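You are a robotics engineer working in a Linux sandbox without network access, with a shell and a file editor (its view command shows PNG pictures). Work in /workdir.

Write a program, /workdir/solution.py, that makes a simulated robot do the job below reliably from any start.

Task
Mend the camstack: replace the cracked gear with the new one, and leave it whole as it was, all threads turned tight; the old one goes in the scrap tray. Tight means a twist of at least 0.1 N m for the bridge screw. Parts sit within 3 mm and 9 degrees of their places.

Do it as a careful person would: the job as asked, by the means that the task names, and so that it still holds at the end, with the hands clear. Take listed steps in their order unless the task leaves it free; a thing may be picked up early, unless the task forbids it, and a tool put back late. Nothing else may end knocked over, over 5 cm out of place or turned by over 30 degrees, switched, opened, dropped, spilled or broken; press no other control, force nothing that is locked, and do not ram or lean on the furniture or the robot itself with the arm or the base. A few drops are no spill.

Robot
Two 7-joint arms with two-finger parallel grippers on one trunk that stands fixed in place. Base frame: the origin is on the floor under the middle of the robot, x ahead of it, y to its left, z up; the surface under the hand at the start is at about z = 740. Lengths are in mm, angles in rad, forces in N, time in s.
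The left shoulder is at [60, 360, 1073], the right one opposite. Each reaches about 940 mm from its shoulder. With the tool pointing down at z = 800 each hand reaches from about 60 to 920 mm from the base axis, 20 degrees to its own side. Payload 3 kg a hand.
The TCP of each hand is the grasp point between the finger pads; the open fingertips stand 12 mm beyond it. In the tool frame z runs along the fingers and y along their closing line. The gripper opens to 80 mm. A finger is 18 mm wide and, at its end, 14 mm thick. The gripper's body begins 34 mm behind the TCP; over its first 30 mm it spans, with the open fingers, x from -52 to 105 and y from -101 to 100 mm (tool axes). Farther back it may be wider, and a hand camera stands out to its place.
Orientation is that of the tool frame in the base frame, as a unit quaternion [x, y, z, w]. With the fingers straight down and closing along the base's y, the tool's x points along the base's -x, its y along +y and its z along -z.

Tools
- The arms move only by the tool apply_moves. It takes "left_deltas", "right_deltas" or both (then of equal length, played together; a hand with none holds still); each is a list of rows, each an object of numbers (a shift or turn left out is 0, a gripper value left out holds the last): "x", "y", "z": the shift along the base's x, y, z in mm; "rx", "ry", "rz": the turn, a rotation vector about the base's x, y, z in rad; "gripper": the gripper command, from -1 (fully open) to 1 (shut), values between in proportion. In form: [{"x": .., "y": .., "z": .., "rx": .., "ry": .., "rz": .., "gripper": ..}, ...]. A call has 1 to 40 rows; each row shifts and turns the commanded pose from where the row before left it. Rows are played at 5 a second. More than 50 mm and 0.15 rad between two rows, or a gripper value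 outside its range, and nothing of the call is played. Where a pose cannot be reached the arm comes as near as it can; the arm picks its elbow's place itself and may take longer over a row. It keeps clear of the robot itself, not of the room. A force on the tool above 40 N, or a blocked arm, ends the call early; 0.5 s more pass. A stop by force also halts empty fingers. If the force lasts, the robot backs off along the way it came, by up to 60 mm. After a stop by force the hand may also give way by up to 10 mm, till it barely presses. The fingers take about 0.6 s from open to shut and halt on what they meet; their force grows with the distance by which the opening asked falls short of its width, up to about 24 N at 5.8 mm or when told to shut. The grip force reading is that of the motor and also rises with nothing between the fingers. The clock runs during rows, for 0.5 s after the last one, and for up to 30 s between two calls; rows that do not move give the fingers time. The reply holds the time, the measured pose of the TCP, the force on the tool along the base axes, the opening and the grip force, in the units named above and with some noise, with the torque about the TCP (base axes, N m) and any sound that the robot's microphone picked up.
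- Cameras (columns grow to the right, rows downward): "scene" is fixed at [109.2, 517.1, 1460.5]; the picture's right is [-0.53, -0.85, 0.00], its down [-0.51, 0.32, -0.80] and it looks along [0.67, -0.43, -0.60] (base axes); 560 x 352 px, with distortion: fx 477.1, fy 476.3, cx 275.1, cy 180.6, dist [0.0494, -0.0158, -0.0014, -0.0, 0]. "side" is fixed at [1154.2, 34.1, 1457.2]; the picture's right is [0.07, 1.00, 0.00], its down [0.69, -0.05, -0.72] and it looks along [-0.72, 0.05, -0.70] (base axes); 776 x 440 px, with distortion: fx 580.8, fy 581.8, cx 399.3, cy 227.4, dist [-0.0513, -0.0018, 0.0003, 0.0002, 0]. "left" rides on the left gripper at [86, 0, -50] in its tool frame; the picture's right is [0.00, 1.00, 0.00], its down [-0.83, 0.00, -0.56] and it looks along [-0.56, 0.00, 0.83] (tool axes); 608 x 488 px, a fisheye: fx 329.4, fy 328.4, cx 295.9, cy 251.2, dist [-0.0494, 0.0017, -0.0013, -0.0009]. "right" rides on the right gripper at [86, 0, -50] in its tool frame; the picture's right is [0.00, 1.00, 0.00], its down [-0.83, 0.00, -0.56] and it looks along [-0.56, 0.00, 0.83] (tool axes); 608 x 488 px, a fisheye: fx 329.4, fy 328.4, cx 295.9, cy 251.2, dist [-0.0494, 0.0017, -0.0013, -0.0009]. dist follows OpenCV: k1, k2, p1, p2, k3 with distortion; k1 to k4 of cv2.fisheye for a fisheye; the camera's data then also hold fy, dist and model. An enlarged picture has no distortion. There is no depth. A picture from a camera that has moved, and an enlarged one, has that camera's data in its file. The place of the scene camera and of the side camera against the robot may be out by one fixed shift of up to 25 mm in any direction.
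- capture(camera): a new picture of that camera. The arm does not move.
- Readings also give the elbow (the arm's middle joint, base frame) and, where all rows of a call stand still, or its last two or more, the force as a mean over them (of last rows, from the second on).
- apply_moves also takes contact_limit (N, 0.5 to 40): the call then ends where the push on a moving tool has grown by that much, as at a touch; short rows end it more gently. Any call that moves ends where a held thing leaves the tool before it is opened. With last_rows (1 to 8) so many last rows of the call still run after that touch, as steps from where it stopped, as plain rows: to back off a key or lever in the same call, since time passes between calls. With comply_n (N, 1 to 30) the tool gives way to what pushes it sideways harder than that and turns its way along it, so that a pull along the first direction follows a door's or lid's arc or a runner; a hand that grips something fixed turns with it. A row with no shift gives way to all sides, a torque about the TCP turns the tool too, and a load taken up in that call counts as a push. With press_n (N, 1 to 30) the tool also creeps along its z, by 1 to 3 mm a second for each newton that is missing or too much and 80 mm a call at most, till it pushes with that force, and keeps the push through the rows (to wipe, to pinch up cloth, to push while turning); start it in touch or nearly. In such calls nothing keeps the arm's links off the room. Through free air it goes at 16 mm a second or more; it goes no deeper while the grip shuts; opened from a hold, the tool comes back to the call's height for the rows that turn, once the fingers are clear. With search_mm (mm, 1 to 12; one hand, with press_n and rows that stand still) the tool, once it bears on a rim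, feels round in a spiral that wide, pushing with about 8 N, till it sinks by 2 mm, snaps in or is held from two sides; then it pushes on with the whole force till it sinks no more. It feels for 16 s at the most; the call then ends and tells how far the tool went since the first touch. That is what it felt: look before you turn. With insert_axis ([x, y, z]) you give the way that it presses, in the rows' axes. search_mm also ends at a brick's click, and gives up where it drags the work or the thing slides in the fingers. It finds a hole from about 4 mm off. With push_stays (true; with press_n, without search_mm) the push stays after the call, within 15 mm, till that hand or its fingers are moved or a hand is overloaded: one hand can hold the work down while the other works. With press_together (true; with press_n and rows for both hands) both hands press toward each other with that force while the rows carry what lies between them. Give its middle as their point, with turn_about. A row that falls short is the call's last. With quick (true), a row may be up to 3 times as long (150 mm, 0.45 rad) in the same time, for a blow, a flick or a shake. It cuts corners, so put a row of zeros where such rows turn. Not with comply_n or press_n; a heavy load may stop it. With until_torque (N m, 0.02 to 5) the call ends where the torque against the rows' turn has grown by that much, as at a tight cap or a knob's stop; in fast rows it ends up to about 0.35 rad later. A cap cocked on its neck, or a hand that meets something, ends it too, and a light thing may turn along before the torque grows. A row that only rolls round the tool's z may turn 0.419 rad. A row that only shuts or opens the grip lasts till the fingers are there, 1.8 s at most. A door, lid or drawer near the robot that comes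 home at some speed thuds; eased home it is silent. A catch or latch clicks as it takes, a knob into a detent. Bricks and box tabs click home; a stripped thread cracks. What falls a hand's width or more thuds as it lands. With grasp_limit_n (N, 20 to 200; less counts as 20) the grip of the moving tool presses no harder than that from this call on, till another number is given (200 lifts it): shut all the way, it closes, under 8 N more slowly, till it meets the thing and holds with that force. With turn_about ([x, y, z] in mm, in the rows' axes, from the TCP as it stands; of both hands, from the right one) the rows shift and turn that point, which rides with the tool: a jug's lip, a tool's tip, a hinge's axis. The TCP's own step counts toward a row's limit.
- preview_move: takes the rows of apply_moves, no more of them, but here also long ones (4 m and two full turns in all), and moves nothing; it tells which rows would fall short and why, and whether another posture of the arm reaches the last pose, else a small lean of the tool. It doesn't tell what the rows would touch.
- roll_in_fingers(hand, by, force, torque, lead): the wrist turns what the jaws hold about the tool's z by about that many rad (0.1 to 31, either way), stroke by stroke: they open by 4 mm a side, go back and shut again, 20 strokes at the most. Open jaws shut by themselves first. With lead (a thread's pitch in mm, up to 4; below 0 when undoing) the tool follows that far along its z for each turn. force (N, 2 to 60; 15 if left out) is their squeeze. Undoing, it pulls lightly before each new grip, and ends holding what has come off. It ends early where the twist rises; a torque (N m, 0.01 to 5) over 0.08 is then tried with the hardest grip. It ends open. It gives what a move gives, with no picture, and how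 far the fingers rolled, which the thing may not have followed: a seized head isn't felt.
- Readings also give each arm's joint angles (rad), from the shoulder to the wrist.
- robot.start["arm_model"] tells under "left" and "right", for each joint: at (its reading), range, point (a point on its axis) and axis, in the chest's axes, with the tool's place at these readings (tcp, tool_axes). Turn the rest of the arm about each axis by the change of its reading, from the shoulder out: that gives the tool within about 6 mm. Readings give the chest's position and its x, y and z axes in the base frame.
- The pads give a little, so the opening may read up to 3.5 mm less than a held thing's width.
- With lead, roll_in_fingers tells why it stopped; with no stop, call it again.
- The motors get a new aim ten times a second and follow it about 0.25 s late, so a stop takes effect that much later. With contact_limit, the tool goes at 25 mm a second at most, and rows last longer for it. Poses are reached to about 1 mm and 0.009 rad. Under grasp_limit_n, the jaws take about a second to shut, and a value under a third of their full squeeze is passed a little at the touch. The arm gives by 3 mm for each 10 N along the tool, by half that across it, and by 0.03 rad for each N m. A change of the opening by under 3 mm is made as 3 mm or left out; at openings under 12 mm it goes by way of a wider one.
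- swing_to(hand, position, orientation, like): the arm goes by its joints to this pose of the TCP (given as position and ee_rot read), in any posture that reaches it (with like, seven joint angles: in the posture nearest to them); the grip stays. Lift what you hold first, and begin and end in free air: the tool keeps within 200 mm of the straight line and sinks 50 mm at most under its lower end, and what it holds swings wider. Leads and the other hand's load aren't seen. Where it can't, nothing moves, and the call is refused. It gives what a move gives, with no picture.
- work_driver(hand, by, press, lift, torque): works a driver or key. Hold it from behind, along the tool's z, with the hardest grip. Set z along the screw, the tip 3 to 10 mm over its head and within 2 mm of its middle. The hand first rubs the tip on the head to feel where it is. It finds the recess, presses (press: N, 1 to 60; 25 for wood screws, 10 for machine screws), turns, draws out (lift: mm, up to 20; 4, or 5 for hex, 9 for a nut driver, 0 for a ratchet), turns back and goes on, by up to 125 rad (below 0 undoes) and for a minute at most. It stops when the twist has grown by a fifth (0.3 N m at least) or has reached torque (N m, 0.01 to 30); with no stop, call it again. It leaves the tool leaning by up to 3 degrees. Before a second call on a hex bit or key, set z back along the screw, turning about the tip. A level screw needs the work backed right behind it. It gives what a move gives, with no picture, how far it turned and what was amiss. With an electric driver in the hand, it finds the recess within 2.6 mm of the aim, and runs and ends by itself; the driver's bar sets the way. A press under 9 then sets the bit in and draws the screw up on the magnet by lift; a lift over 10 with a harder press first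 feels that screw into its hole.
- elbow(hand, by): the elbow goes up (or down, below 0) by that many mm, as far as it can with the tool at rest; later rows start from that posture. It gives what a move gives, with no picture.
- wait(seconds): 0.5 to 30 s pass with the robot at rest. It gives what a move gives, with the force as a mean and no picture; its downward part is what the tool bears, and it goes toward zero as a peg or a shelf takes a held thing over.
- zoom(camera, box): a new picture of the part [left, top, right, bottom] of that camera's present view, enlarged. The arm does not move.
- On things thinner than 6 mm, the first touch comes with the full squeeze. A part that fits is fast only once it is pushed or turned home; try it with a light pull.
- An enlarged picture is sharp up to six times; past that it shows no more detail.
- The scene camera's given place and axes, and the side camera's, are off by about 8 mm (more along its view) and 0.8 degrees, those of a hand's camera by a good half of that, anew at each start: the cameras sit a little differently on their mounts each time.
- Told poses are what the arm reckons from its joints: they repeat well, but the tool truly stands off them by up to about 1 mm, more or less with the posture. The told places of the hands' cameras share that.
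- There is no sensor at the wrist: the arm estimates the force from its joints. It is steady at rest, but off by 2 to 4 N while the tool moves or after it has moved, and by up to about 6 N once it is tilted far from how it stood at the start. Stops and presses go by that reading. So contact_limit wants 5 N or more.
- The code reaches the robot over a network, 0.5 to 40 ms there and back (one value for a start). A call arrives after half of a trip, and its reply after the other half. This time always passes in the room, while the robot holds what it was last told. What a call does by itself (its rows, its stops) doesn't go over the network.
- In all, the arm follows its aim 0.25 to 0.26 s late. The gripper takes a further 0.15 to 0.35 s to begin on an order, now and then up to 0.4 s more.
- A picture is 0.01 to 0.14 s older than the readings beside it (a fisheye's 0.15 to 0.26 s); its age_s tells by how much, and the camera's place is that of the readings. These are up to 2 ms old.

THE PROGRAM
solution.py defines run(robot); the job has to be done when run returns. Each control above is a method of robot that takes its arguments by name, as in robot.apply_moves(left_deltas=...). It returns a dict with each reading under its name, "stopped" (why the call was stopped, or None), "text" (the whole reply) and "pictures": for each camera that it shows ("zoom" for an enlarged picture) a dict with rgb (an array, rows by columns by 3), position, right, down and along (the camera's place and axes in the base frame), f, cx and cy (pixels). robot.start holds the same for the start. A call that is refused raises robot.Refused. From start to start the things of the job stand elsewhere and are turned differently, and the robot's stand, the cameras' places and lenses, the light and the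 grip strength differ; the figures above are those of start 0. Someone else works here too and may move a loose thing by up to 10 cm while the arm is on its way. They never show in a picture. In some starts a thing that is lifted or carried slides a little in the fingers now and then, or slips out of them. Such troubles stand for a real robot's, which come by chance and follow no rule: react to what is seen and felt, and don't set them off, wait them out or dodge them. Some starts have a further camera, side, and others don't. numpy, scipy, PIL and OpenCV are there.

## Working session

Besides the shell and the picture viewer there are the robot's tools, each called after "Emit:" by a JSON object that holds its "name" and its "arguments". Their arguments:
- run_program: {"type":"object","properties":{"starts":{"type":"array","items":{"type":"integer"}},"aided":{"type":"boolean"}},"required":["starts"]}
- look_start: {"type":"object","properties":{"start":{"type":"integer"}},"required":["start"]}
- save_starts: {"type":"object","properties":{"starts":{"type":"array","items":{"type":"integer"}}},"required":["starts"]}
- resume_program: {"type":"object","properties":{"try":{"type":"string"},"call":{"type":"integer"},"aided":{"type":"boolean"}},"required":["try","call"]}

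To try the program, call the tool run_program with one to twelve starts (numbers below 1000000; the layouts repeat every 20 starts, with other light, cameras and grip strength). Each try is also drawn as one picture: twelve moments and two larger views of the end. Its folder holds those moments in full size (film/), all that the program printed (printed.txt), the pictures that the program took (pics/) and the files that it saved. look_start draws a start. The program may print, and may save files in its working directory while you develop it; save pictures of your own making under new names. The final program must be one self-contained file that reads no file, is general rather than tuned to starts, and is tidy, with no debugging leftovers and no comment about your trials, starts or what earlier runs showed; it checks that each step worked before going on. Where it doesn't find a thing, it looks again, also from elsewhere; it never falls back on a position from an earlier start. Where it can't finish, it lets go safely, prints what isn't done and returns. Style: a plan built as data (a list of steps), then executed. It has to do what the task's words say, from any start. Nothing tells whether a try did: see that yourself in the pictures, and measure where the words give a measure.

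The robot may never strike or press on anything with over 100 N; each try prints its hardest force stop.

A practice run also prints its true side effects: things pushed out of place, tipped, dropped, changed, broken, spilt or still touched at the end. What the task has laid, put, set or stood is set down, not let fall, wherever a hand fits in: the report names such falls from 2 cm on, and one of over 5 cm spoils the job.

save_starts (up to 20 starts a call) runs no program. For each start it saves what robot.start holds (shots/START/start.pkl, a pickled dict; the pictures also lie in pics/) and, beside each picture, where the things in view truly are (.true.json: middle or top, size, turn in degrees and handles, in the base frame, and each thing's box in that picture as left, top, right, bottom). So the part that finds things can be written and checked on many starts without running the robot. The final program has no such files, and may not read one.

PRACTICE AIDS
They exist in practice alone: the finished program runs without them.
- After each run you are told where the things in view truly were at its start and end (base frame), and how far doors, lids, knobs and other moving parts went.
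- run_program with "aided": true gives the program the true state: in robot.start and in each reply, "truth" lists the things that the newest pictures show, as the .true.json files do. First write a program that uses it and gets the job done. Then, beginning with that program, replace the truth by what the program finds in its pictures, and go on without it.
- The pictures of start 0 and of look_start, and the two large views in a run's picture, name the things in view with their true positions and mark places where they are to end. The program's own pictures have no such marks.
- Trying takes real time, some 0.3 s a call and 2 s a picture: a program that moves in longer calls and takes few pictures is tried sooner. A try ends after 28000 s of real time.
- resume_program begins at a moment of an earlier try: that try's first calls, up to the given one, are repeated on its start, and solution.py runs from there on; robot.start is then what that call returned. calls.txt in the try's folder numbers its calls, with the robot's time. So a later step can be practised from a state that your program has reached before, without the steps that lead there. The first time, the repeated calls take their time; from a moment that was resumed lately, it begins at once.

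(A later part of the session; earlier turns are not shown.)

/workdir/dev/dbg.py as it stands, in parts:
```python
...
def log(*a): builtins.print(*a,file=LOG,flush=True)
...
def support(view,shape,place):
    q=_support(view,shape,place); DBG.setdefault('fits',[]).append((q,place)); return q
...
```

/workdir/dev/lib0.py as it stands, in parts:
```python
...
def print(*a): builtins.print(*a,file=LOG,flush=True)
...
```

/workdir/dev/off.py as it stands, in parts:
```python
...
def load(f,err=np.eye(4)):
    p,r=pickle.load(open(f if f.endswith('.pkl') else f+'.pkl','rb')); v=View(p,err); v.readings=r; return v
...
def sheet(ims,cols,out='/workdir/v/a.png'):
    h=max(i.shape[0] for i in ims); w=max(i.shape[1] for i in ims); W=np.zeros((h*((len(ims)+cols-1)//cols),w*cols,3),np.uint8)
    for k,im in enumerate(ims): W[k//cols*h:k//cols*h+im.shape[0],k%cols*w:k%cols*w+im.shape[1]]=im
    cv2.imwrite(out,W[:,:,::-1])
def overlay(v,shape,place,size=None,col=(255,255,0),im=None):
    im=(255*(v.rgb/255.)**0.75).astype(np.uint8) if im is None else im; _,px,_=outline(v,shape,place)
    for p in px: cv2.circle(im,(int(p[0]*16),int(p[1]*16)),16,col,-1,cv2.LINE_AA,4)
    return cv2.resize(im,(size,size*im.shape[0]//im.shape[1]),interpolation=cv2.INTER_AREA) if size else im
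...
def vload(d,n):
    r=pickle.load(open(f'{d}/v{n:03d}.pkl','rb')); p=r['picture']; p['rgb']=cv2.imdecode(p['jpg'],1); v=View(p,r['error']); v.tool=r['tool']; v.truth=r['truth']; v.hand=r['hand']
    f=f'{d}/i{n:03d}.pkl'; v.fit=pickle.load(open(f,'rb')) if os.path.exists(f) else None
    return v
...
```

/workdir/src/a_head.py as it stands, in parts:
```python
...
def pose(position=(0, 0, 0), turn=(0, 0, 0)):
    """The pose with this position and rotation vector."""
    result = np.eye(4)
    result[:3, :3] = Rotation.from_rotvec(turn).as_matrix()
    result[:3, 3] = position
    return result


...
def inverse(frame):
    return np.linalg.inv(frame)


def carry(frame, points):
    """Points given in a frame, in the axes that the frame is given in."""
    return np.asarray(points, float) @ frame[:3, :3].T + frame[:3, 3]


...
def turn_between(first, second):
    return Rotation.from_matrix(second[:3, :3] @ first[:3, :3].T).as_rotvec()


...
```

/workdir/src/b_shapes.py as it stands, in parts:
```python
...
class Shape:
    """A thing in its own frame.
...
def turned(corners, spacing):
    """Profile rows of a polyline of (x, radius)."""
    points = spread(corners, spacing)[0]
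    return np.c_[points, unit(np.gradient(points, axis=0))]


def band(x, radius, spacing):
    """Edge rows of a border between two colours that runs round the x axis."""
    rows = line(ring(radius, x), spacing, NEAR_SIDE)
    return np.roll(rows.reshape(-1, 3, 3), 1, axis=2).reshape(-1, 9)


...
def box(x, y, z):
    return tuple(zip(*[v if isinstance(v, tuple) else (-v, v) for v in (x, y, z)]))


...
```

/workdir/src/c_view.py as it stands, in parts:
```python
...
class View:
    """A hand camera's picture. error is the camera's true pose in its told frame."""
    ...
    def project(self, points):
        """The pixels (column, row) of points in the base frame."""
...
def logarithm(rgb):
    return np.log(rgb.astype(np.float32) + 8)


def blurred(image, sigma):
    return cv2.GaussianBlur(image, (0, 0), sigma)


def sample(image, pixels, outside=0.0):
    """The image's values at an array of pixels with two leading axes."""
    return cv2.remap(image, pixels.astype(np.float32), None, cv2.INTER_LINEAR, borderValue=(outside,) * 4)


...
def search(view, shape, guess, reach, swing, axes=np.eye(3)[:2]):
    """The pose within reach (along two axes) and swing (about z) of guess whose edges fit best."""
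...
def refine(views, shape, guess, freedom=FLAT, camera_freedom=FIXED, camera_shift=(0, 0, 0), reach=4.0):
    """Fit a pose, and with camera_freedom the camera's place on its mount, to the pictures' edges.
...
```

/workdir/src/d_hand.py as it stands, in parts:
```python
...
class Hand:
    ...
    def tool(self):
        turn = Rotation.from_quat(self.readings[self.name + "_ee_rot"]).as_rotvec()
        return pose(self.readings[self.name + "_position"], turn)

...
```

View /workdir/v/a.png

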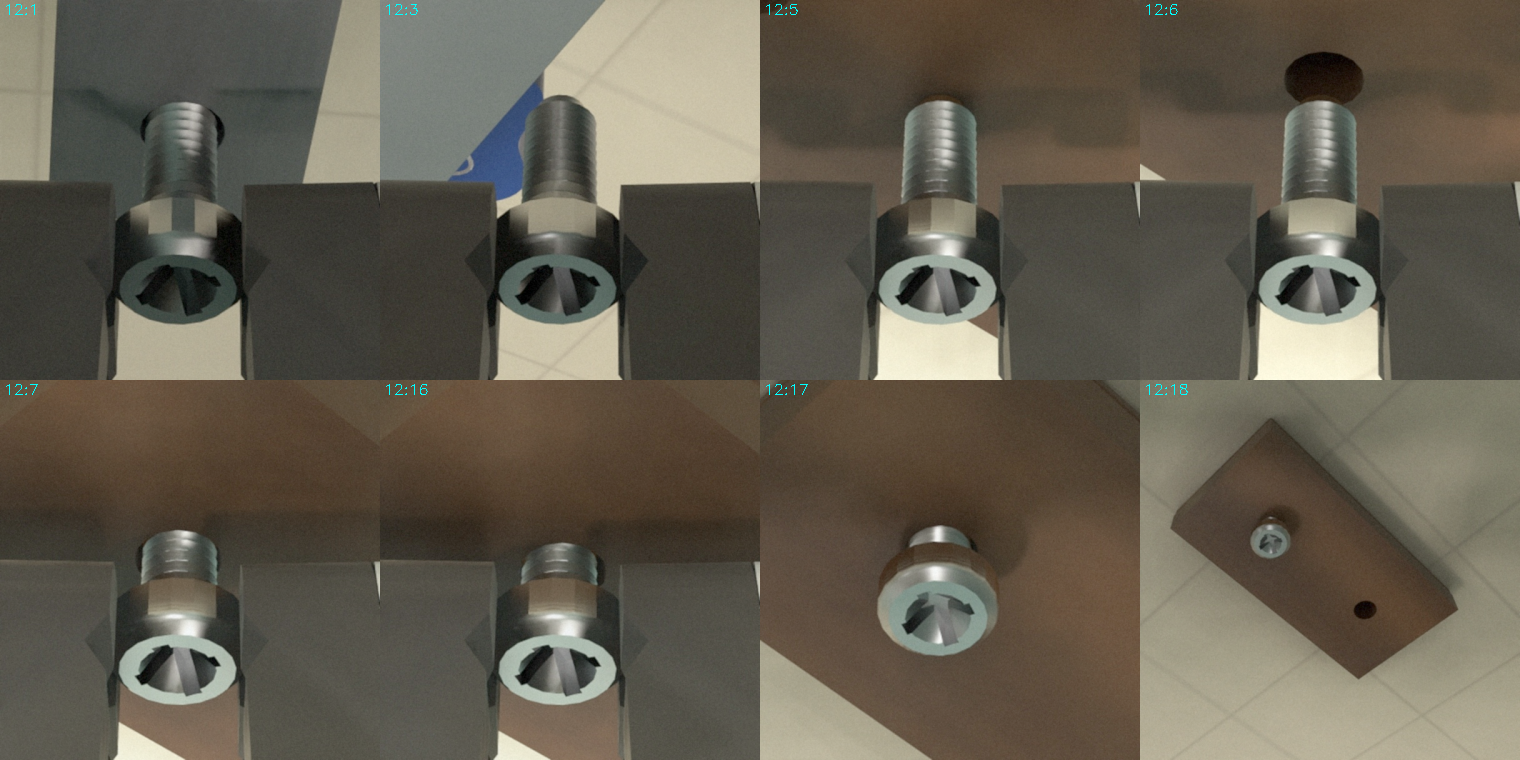

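```bash
cd /workdir; cat > dev/t15.py <<'E'
import re,glob,numpy as np
np.set_printoptions(precision=1,suppress=True,linewidth=200)
for d in sorted(glob.glob('/workdir/runs/024_start*')):
    L=open(d+'/log.txt').read().split('\n')
    c=[l for l in L if 'calibration' in l][1]; est=np.array(re.search(r'calibration \((\S+) (\S+)',c).groups(),float); T=np.array(re.search(r'T\[(\S+), (\S+),',c).groups(),float)
    R=[]
    for l in L:
        if 'roll_in_fingers' in l:
            p=np.array(re.search(r' t \S+ \((\S+) (\S+)',l).groups(),float)-T; p[1]-=52*np.sign(p[1]); R.append(p)
    R=np.array(R); print(d[-7:],'cal',est-T,'roll mean',R.mean(0),'sd',R.std(0),'first4',R[:4].mean(0), 'off',R[[1,3]].mean(0))
E
python3 dev/t15.py
cat > dev/t16.py <<'E'
exec(open('/workdir/dev/off.py').read())
def mk(prof,bands): return Shape('screw',np.vstack([band(x,r,0.5) for x,r in bands]),{},[box((0,4.5),3.5,3.5)],0.2,profile=np.vstack([turned(p,0.4) for p in prof]))
ims=[]
S=Shape('screw',np.vstack([np.c_[band(0,4.5,0.5)[:,:6],np.zeros((57,3))],band(4.6,5.5,0.6),band(16.3,3,0.5)]),{},[],0.2,profile=np.vstack([turned([(1.5,5.5),(4.6,5.5)],0.5),turned([(8,3),(16.3,3)],0.7)]))
UPR=pose(turn=(0,pi/2,0))
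for n,g in [(3,None),(5,None),(6,None),(17,(700,370,759.5)),(18,(700,370,759.5))]:
    v=vload('/workdir/runs/027_start12',n)
    guess=v.tool@pose((0,0,7.3),(0,-pi/2,0)) if g is None else pose(g)@UPR
    p=refine([v],S,search(v,S,guess,3,0,guess[:3,1:3].T),(0,2,2,0,.1,.1))[0]
    print(n,support(v,S,p),(inverse(guess)@p)[:3,3],np.degrees(turn_between(guess,p)))
    ims.append(overlay(v,S,p,500))
sheet(ims,3)
E
python3 dev/t16.py
```

```text
_start0 cal [-0.1 -0.4] roll mean [-0.   0.4] sd [0.2 0.3] first4 [-0.1  0.5] off [0.  0.6]
_start1 cal [1.6 1. ] roll mean [0.2 0.4] sd [0.3 0.2] first4 [0.3 0.3] off [0.4 0.6]
start10 cal [0.6 0.9] roll mean [-0.2 -0.2] sd [0.3 0.4] first4 [-0.1 -0.1] off [-0.2  0. ]
start11 cal [-1.  -0.4] roll mean [-0.1 -0.1] sd [0.2 0.4] first4 [-0.2 -0.1] off [-0.2  0. ]
start12 cal [-0.2 -0.8] roll mean [-0.4 -0.3] sd [0.3 0.4] first4 [-0.3 -0.1] off [-0.4 -0.3]
start13 cal [-1.  -0.9] roll mean [ 0.  -0.2] sd [0.1 0.3] first4 [ 0.  -0.1] off [ 0.1 -0.2]
start15 cal [ 0.2 -0.3] roll mean [-0.8 -0.8] sd [0.2 0.6] first4 [-0.8 -0.5] off [-0.9 -0.7]
start16 cal [0.8 1.9] roll mean [0.1 1.2] sd [0.3 0.4] first4 [-0.1  1.4] off [0.  1.5]
_start2 cal [0.1 0. ] roll mean [-0.   0.2] sd [0.2 0.3] first4 [-0.1  0.2] off [0.  0.3]
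_start3 cal [ 0.2 -1.3] roll mean [-0.1  0.7] sd [0.2 0.3] first4 [-0.1  0.8] off [0.  1.1]
_start5 cal [-1.2  0.1] roll mean [-0.3  0.4] sd [0.3 0.3] first4 [-0.3  0.4] off [-0.4  0.6]
_start8 cal [0.3 0.3] roll mean [-0.2 -0.1] sd [0.1 0.4] first4 [-0.1 -0.2] off [-0.1 -0.3]Traceback (most recent call last):
  File "/workdir/dev/t16.py", line 9, in <module>
    p=refine([v],S,search(v,S,guess,3,0,guess[:3,1:3].T),(0,2,2,0,.1,.1))[0]
                   ~~~~~~^^^^^^^^^^^^^^^^^^^^^^^^^^^^^^^
  File "/workdir/src/c_view.py", line 126, in search
    count = ceil(swing * abs(shape.corners[:, :2]).max() / cell / 1.3)
                             ~~~~~~~~~~~~~^^^^^^^
IndexError: too many indices for array: array is 1-dimensional, but 2 were indexed
```

View /workdir/v/a.png

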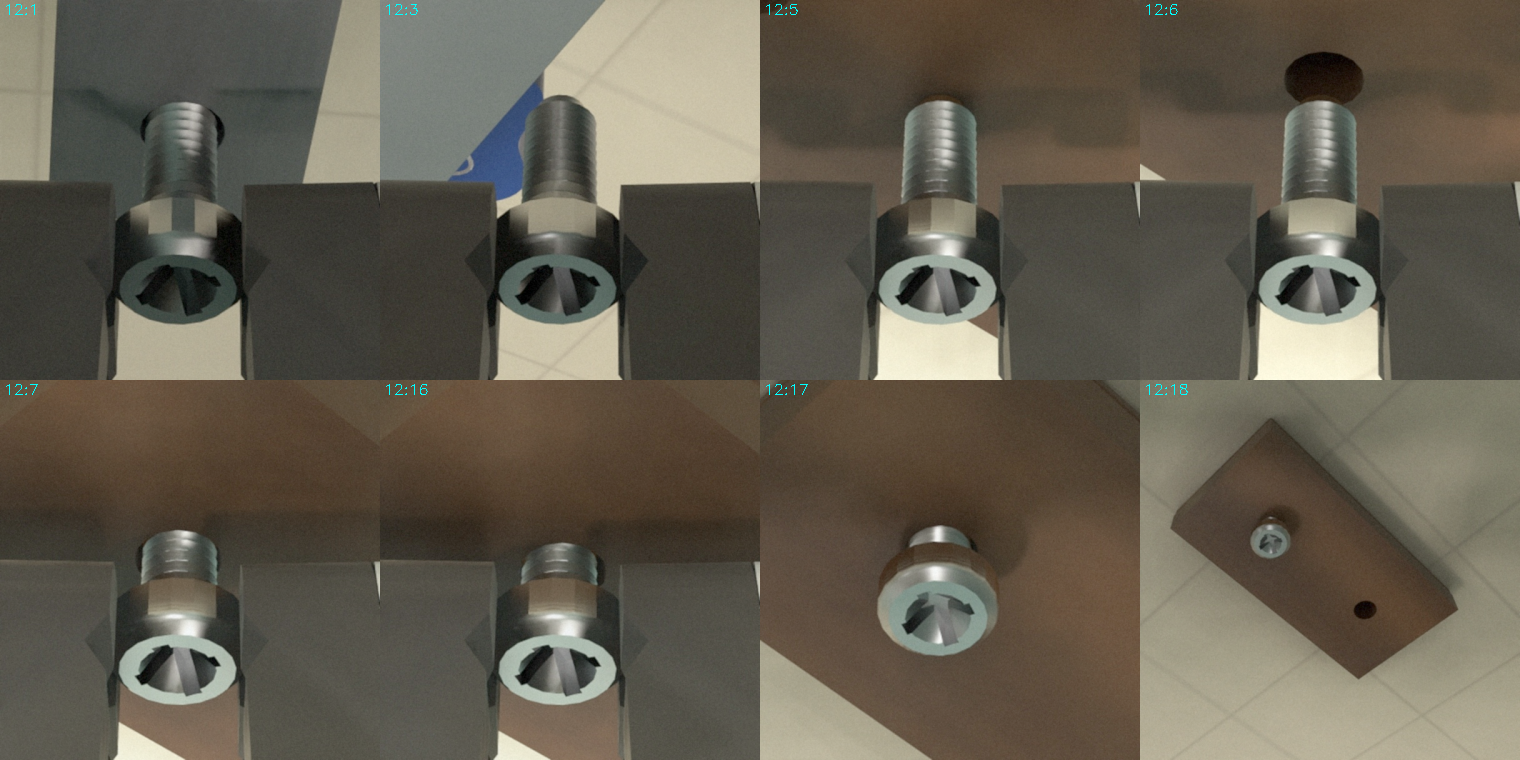

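```bash
cd /workdir; sed -i 's/{},\[\],0.2,profile=np.vstack(\[turned(\[(1.5/{},[box((0,4.6),4.6,4.6)],0.2,profile=np.vstack([turned([(1.5/' dev/t16.py; python3 dev/t16.py
```

```text
3 0.6316615182111787 [-0.   -0.66  2.2 ] [ 0.91 -0.02 -0.01]
5 0.6395175232227788 [ 0.   -0.38  1.91] [-0.62 -1.09 -0.  ]
6 0.649634995794589 [ 0.   -0.57  2.16] [-0.41 -0.93 -0.  ]
17 0.5286820539728042 [ 0.   -2.4   1.42] [0.24 0.87 0.  ]
18 0.5360929810733313 [ 0.   -1.78  0.96] [-2.   -0.61 -0.  ]
```

View /workdir/v/a.png

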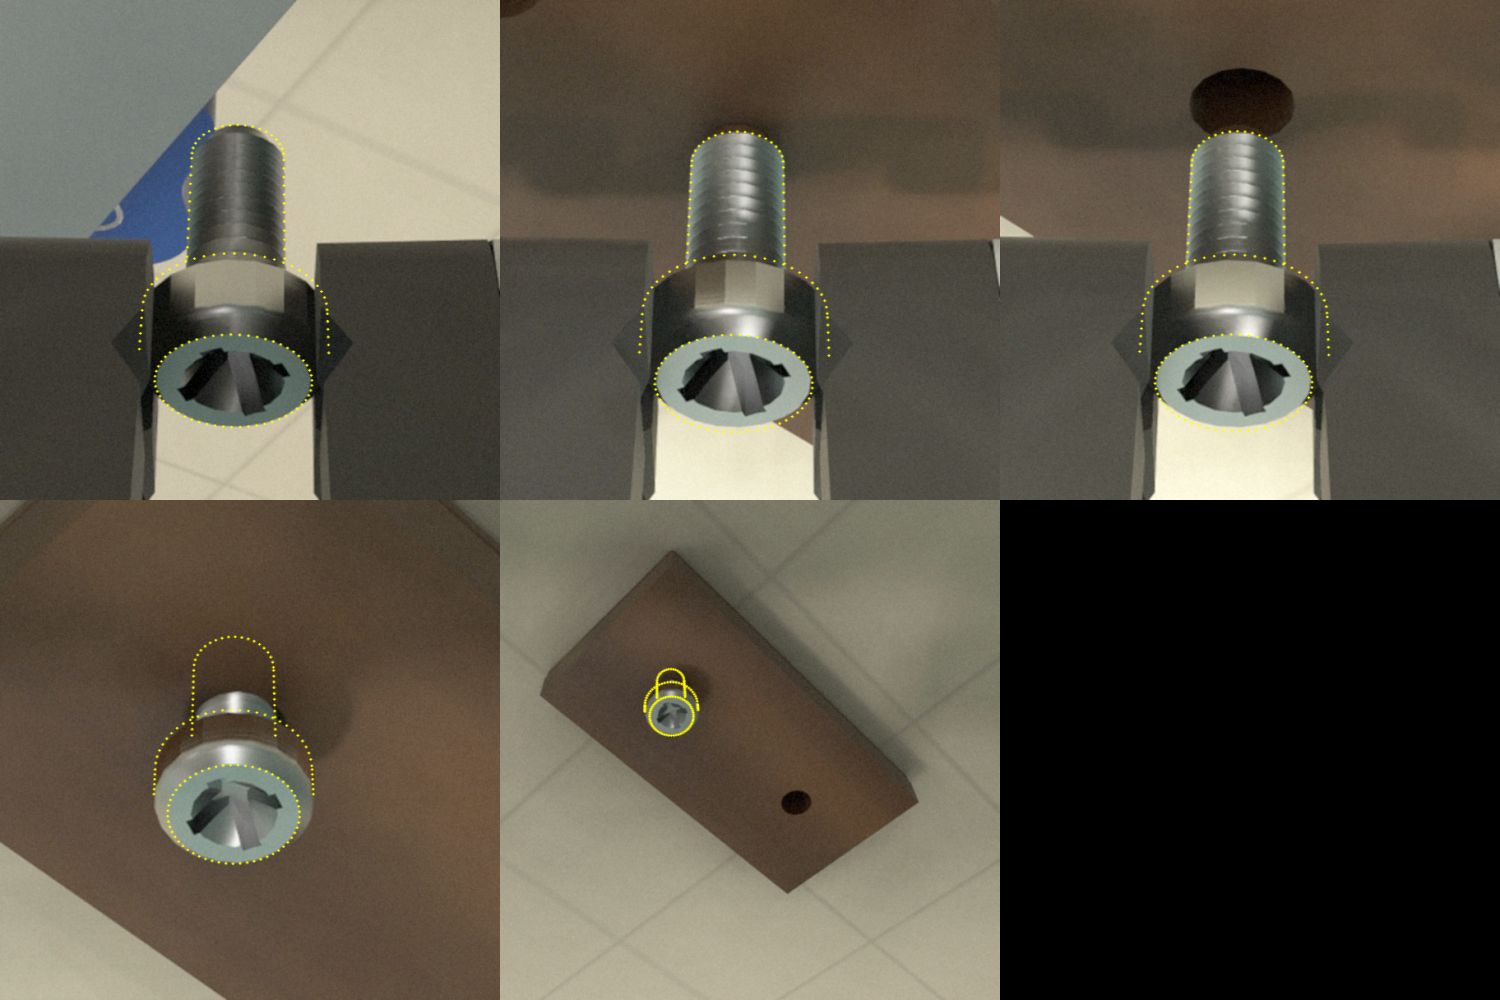

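```bash
cd /workdir; cat > dev/t17.py <<'E'
exec(open('/workdir/dev/off.py').read())
ims=[]
for s,name in [(12,'left'),(1,'left'),(16,'right')]:
    st=pickle.load(open(f'/workdir/shots/{s}/start.pkl','rb')); v=View(st['pictures'][name])
    tool=pose(st[name+'_position'],Rotation.from_quat(st[name+'_ee_rot']).as_rotvec())
    for sg in(-1,1):
        P=np.array([(x,sg*y,z) for x in(-9,9) for y in(40,54) for z in(12.3,-8)])
        px=v.project(carry(tool,P)); c=px.mean(0).round(); h=50
        im=cv2.resize((255*(v.rgb/255.)**0.6).astype(np.uint8)[int(c[1])-h:int(c[1])+h,int(c[0])-h:int(c[0])+h],None,fx=5,fy=5,interpolation=cv2.INTER_CUBIC)
        for p in px: cv2.circle(im,tuple(((p-c+h+0.5)*5).astype(int)),2,(255,255,0),-1)
        ims.append(im)
sheet(ims[0::2]+ims[1::2],3)
E
python3 dev/t17.py
```

```text
(no output)
```

View /workdir/v/a.png

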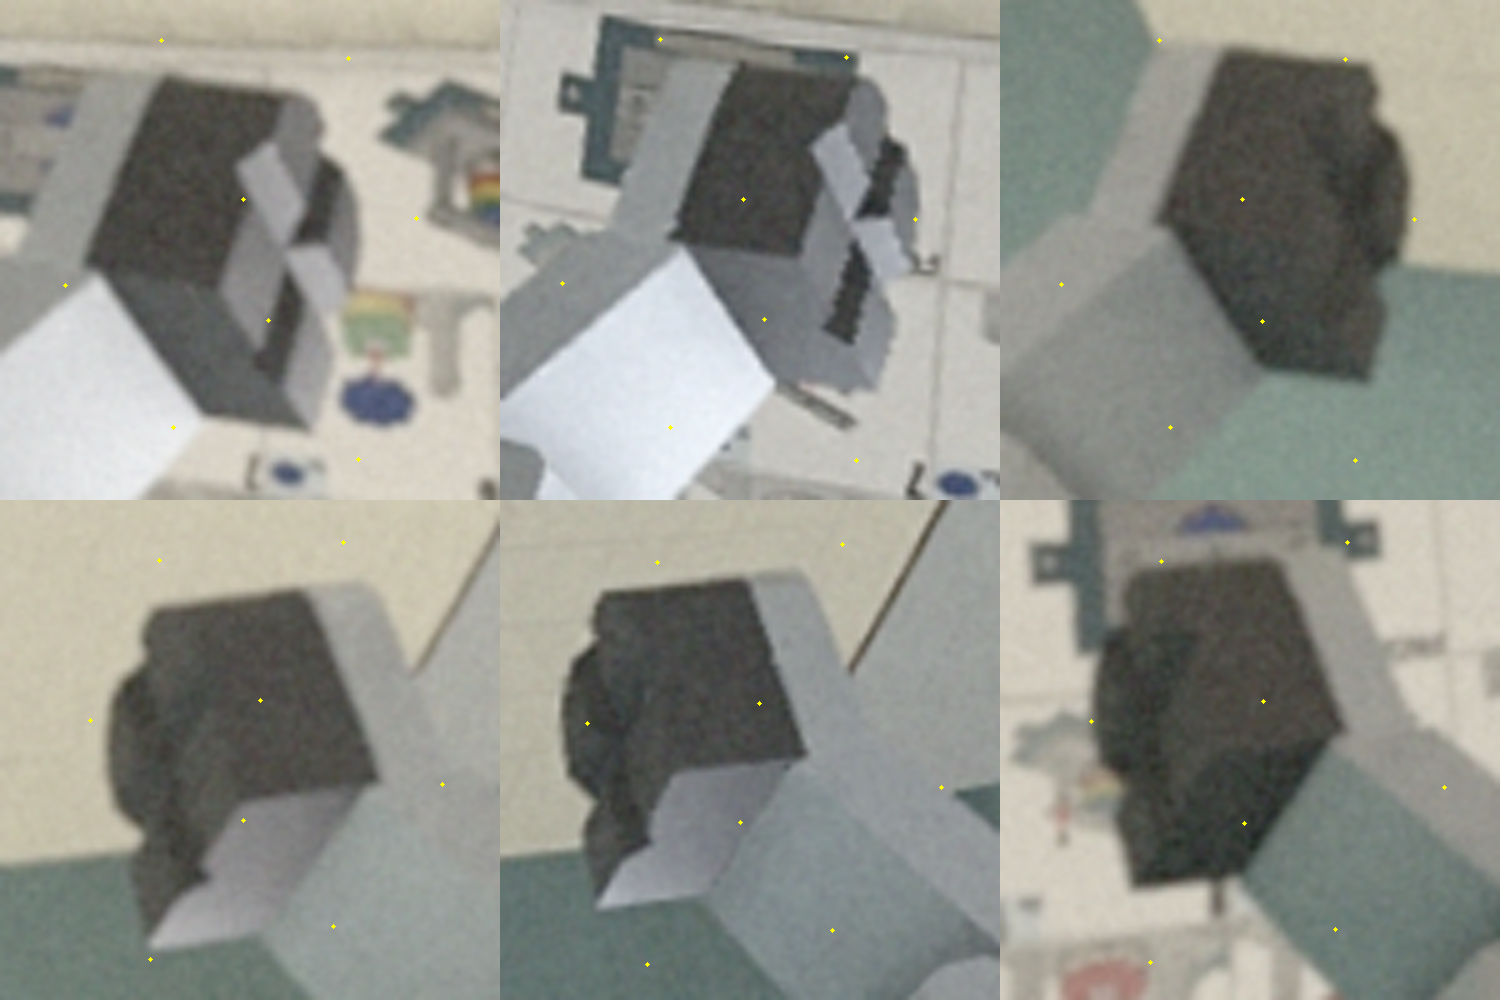

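```bash
cd /workdir; cat > dev/t18.py <<'E'
exec(open('/workdir/dev/off.py').read())
R=[]
for d in sorted(glob.glob('/workdir/runs/02[34]_start*')):
    seen=set()
    for n in range(10,30):
        v=vload(d,n)
        if v.picture.get('model')!='fisheye' or v.hand in seen: continue
        seen.add(v.hand)
        ys=np.arange(34,60,0.1); zs=np.arange(-14,18,0.1); out=[]
        for sg in(-1,1):
            P=np.stack(np.broadcast_arrays(9.0,sg*ys[None,:],zs[:,None]),-1)
            im=sample(logarithm(v.rgb).mean(2),v.project(carry(v.tool,P)))
            gy=cv2.Sobel(blurred(im,3),-1,1,0); gz=cv2.Sobel(blurred(im,3),-1,0,1)
            a=gy[(zs>0)&(zs<8)].mean(0); a[(ys<46)|(ys>53.5)]=0; yo=ys[a.argmax()]
            b=gz[:,(ys>yo-6)&(ys<yo-1)].mean(1); t=b.copy(); t[zs<6]=0; zt=zs[t.argmax()]
            t=abs(b); t[(zs>zt-13)|(zs<zt-23)]=0; zr=zs[t.argmax()]
            out+=[yo,zt,zr]
        R.append(out); print(d[-7:],v.hand,np.round(out,1))
R=np.array(R); print(np.median(R,0),R.std(0), np.median(R[:,0]+R[:,3])/2, np.median(R[:,1]-R[:,2]),np.median(R[:,4]-R[:,5]))
E
python3 dev/t18.py
```

```text
start12 left [50.6 12.4 -4.7 46.8 11.  -6.7]
start12 right [46.2 13.6 -2.9 48.9  7.1 -6. ]
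_start2 left [49.8 13.  -2.4 48.4 11.6 -7. ]
_start2 right [ 48.7  17.   -5.   48.3   9.4 -10.7]
_start3 left [49.3  9.7 -8.6 48.9  9.7 -8.2]
_start3 right [50.2  9.6 -9.  48.3  9.4 -9.5]
_start4 left [ 49.4   8.7 -10.   47.4   8.5  -8.9]
_start4 right [ 46.   17.6   2.6  49.2   6.6 -10.6]
_start0 left [ 49.5   8.4 -10.5  48.7   8.6  -9.2]
_start0 right [49.9  9.2 -9.3 49.1  9.1 -5.8]
_start1 left [ 48.6   8.3 -10.7  48.9   8.4 -10.2]
_start1 right [49.8 15.8 -3.  49.8 17.2  2.1]
start10 left [48.3  9.2 -5.9 50.2  9.5 -5.4]
start10 right [50.3 10.2 -6.1 48.4 12.5 -8.3]
start11 left [49.9  9.7 -8.8 48.6  9.5 -5.4]
start11 right [48.4  6.8 -7.  50.8 12.5 -1.5]
start12 left [49.6  8.8 -8.7 48.3  8.9 -9.7]
start12 right [46.  13.9 -2.5 50.6  6.9 -6.2]
start13 left [50.  11.5 -6.  49.1  9.4 -9. ]
start13 right [52.1  8.8 -5.6 46.6 13.1 -0. ]
start15 left [48.5  9.3 -9.4 49.   9.  -9.4]
start15 right [ 49.6   7.6 -12.3  50.4   9.5  -3.6]
start16 left [ 47.2   7.9 -10.1  51.4   8.8 -10.1]
start16 right [46.3 13.2 -8.5 50.4  7.4 -8.5]
_start2 left [49.  10.  -5.4 49.3  9.9 -9. ]
_start2 right [ 49.9   6.1 -13.   47.9   7.3 -11.2]
_start3 left [49.1  9.  -9.  48.1  9.4 -8.3]
_start3 right [ 50.4 -14.  -14.   52.6  15.9   0.6]
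_start5 left [ 50.2   9.5  -9.   48.4   9.4 -10. ]
_start5 right [ 49.6   9.6  -3.5  50.8   6.8 -11.6]
_start8 left [48.3 10.7 -9.6 49.1  8.9 -6. ]
_start8 right [ 34.    6.1 -14.   53.    7.3  -7.6]
[49.45  9.55 -8.65 48.95  9.4  -8.3 ] [2.97 5.1  3.68 1.44 2.4  3.43] 49.100000000000215 18.149999999999935 17.69999999999994/workdir/dev/t18.py:15: RuntimeWarning: Mean of empty slice.
  b=gz[:,(ys>yo-6)&(ys<yo-1)].mean(1); t=b.copy(); t[zs<6]=0; zt=zs[t.argmax()]
numpy/_core/_methods.py:136: RuntimeWarning: invalid value encountered in divide
  ret = um.true_divide(
```

```bash
cd /workdir; ls; ls src dev runs | head -120; wc -l src/*; cat dev/mk.sh
```

```text
dev
pics
runs
shots
solution.py
src
start0
v
dev:
collect.py
dbg.py
lib0.py
mk.sh
mont.py
off.py
p.py
p2.py
res.py
s.py
scr.py
t1.py
t10.py
t11.py
t12.py
t13.py
t14.py
t15.py
t16.py
t17.py
t18.py
t2.py
t3.py
t4.py
t5.py
t6.py
t7.py
t8.py
t9.py
x.py
x1.py
x2.py

runs:
002_start0
003_start0
004_start0
005_start0
006_start0
007_start0
008_start0
008_start3
008_start4
009_start6
010_start0
011_start4
012_start4
013_start4
014_start0
015_start0
016_start0
017_start0
018_start10
019_start4
020_start0
021_start10
021_start11
021_start13
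021_start15
021_start16
021_start21
021_start23
021_start26
021_start34
021_start37
021_start39
021_start8
022_start10
022_start11
022_start8
023_start12
023_start2
023_start3
023_start4
024_start0
024_start1
024_start10
024_start11
024_start12
024_start13
024_start15
024_start16
024_start2
024_start3
024_start5
024_start8
025_start2
026_start2
027_start12

src:
a_head.py
b_shapes.py
c_view.py
d_hand.py
e_worker.py
f_job.py
   94 src/a_head.py
  199 src/b_shapes.py
  199 src/c_view.py
  171 src/d_hand.py
  280 src/e_worker.py
  350 src/f_job.py
 1293 total
#!/bin/bash
# mk.sh [clean | extra.py ...] : build solution.py
cd /workdir
if [ "$1" = clean ]; then cat src/*.py > solution.py; else cat src/*.py dev/dbg.py "$@" > solution.py; fi
python3 -m pyflakes solution.py 2>/dev/null | head; python3 -c "
import os; os.chdir('/tmp'); exec(open('/workdir/solution.py').read())"
```

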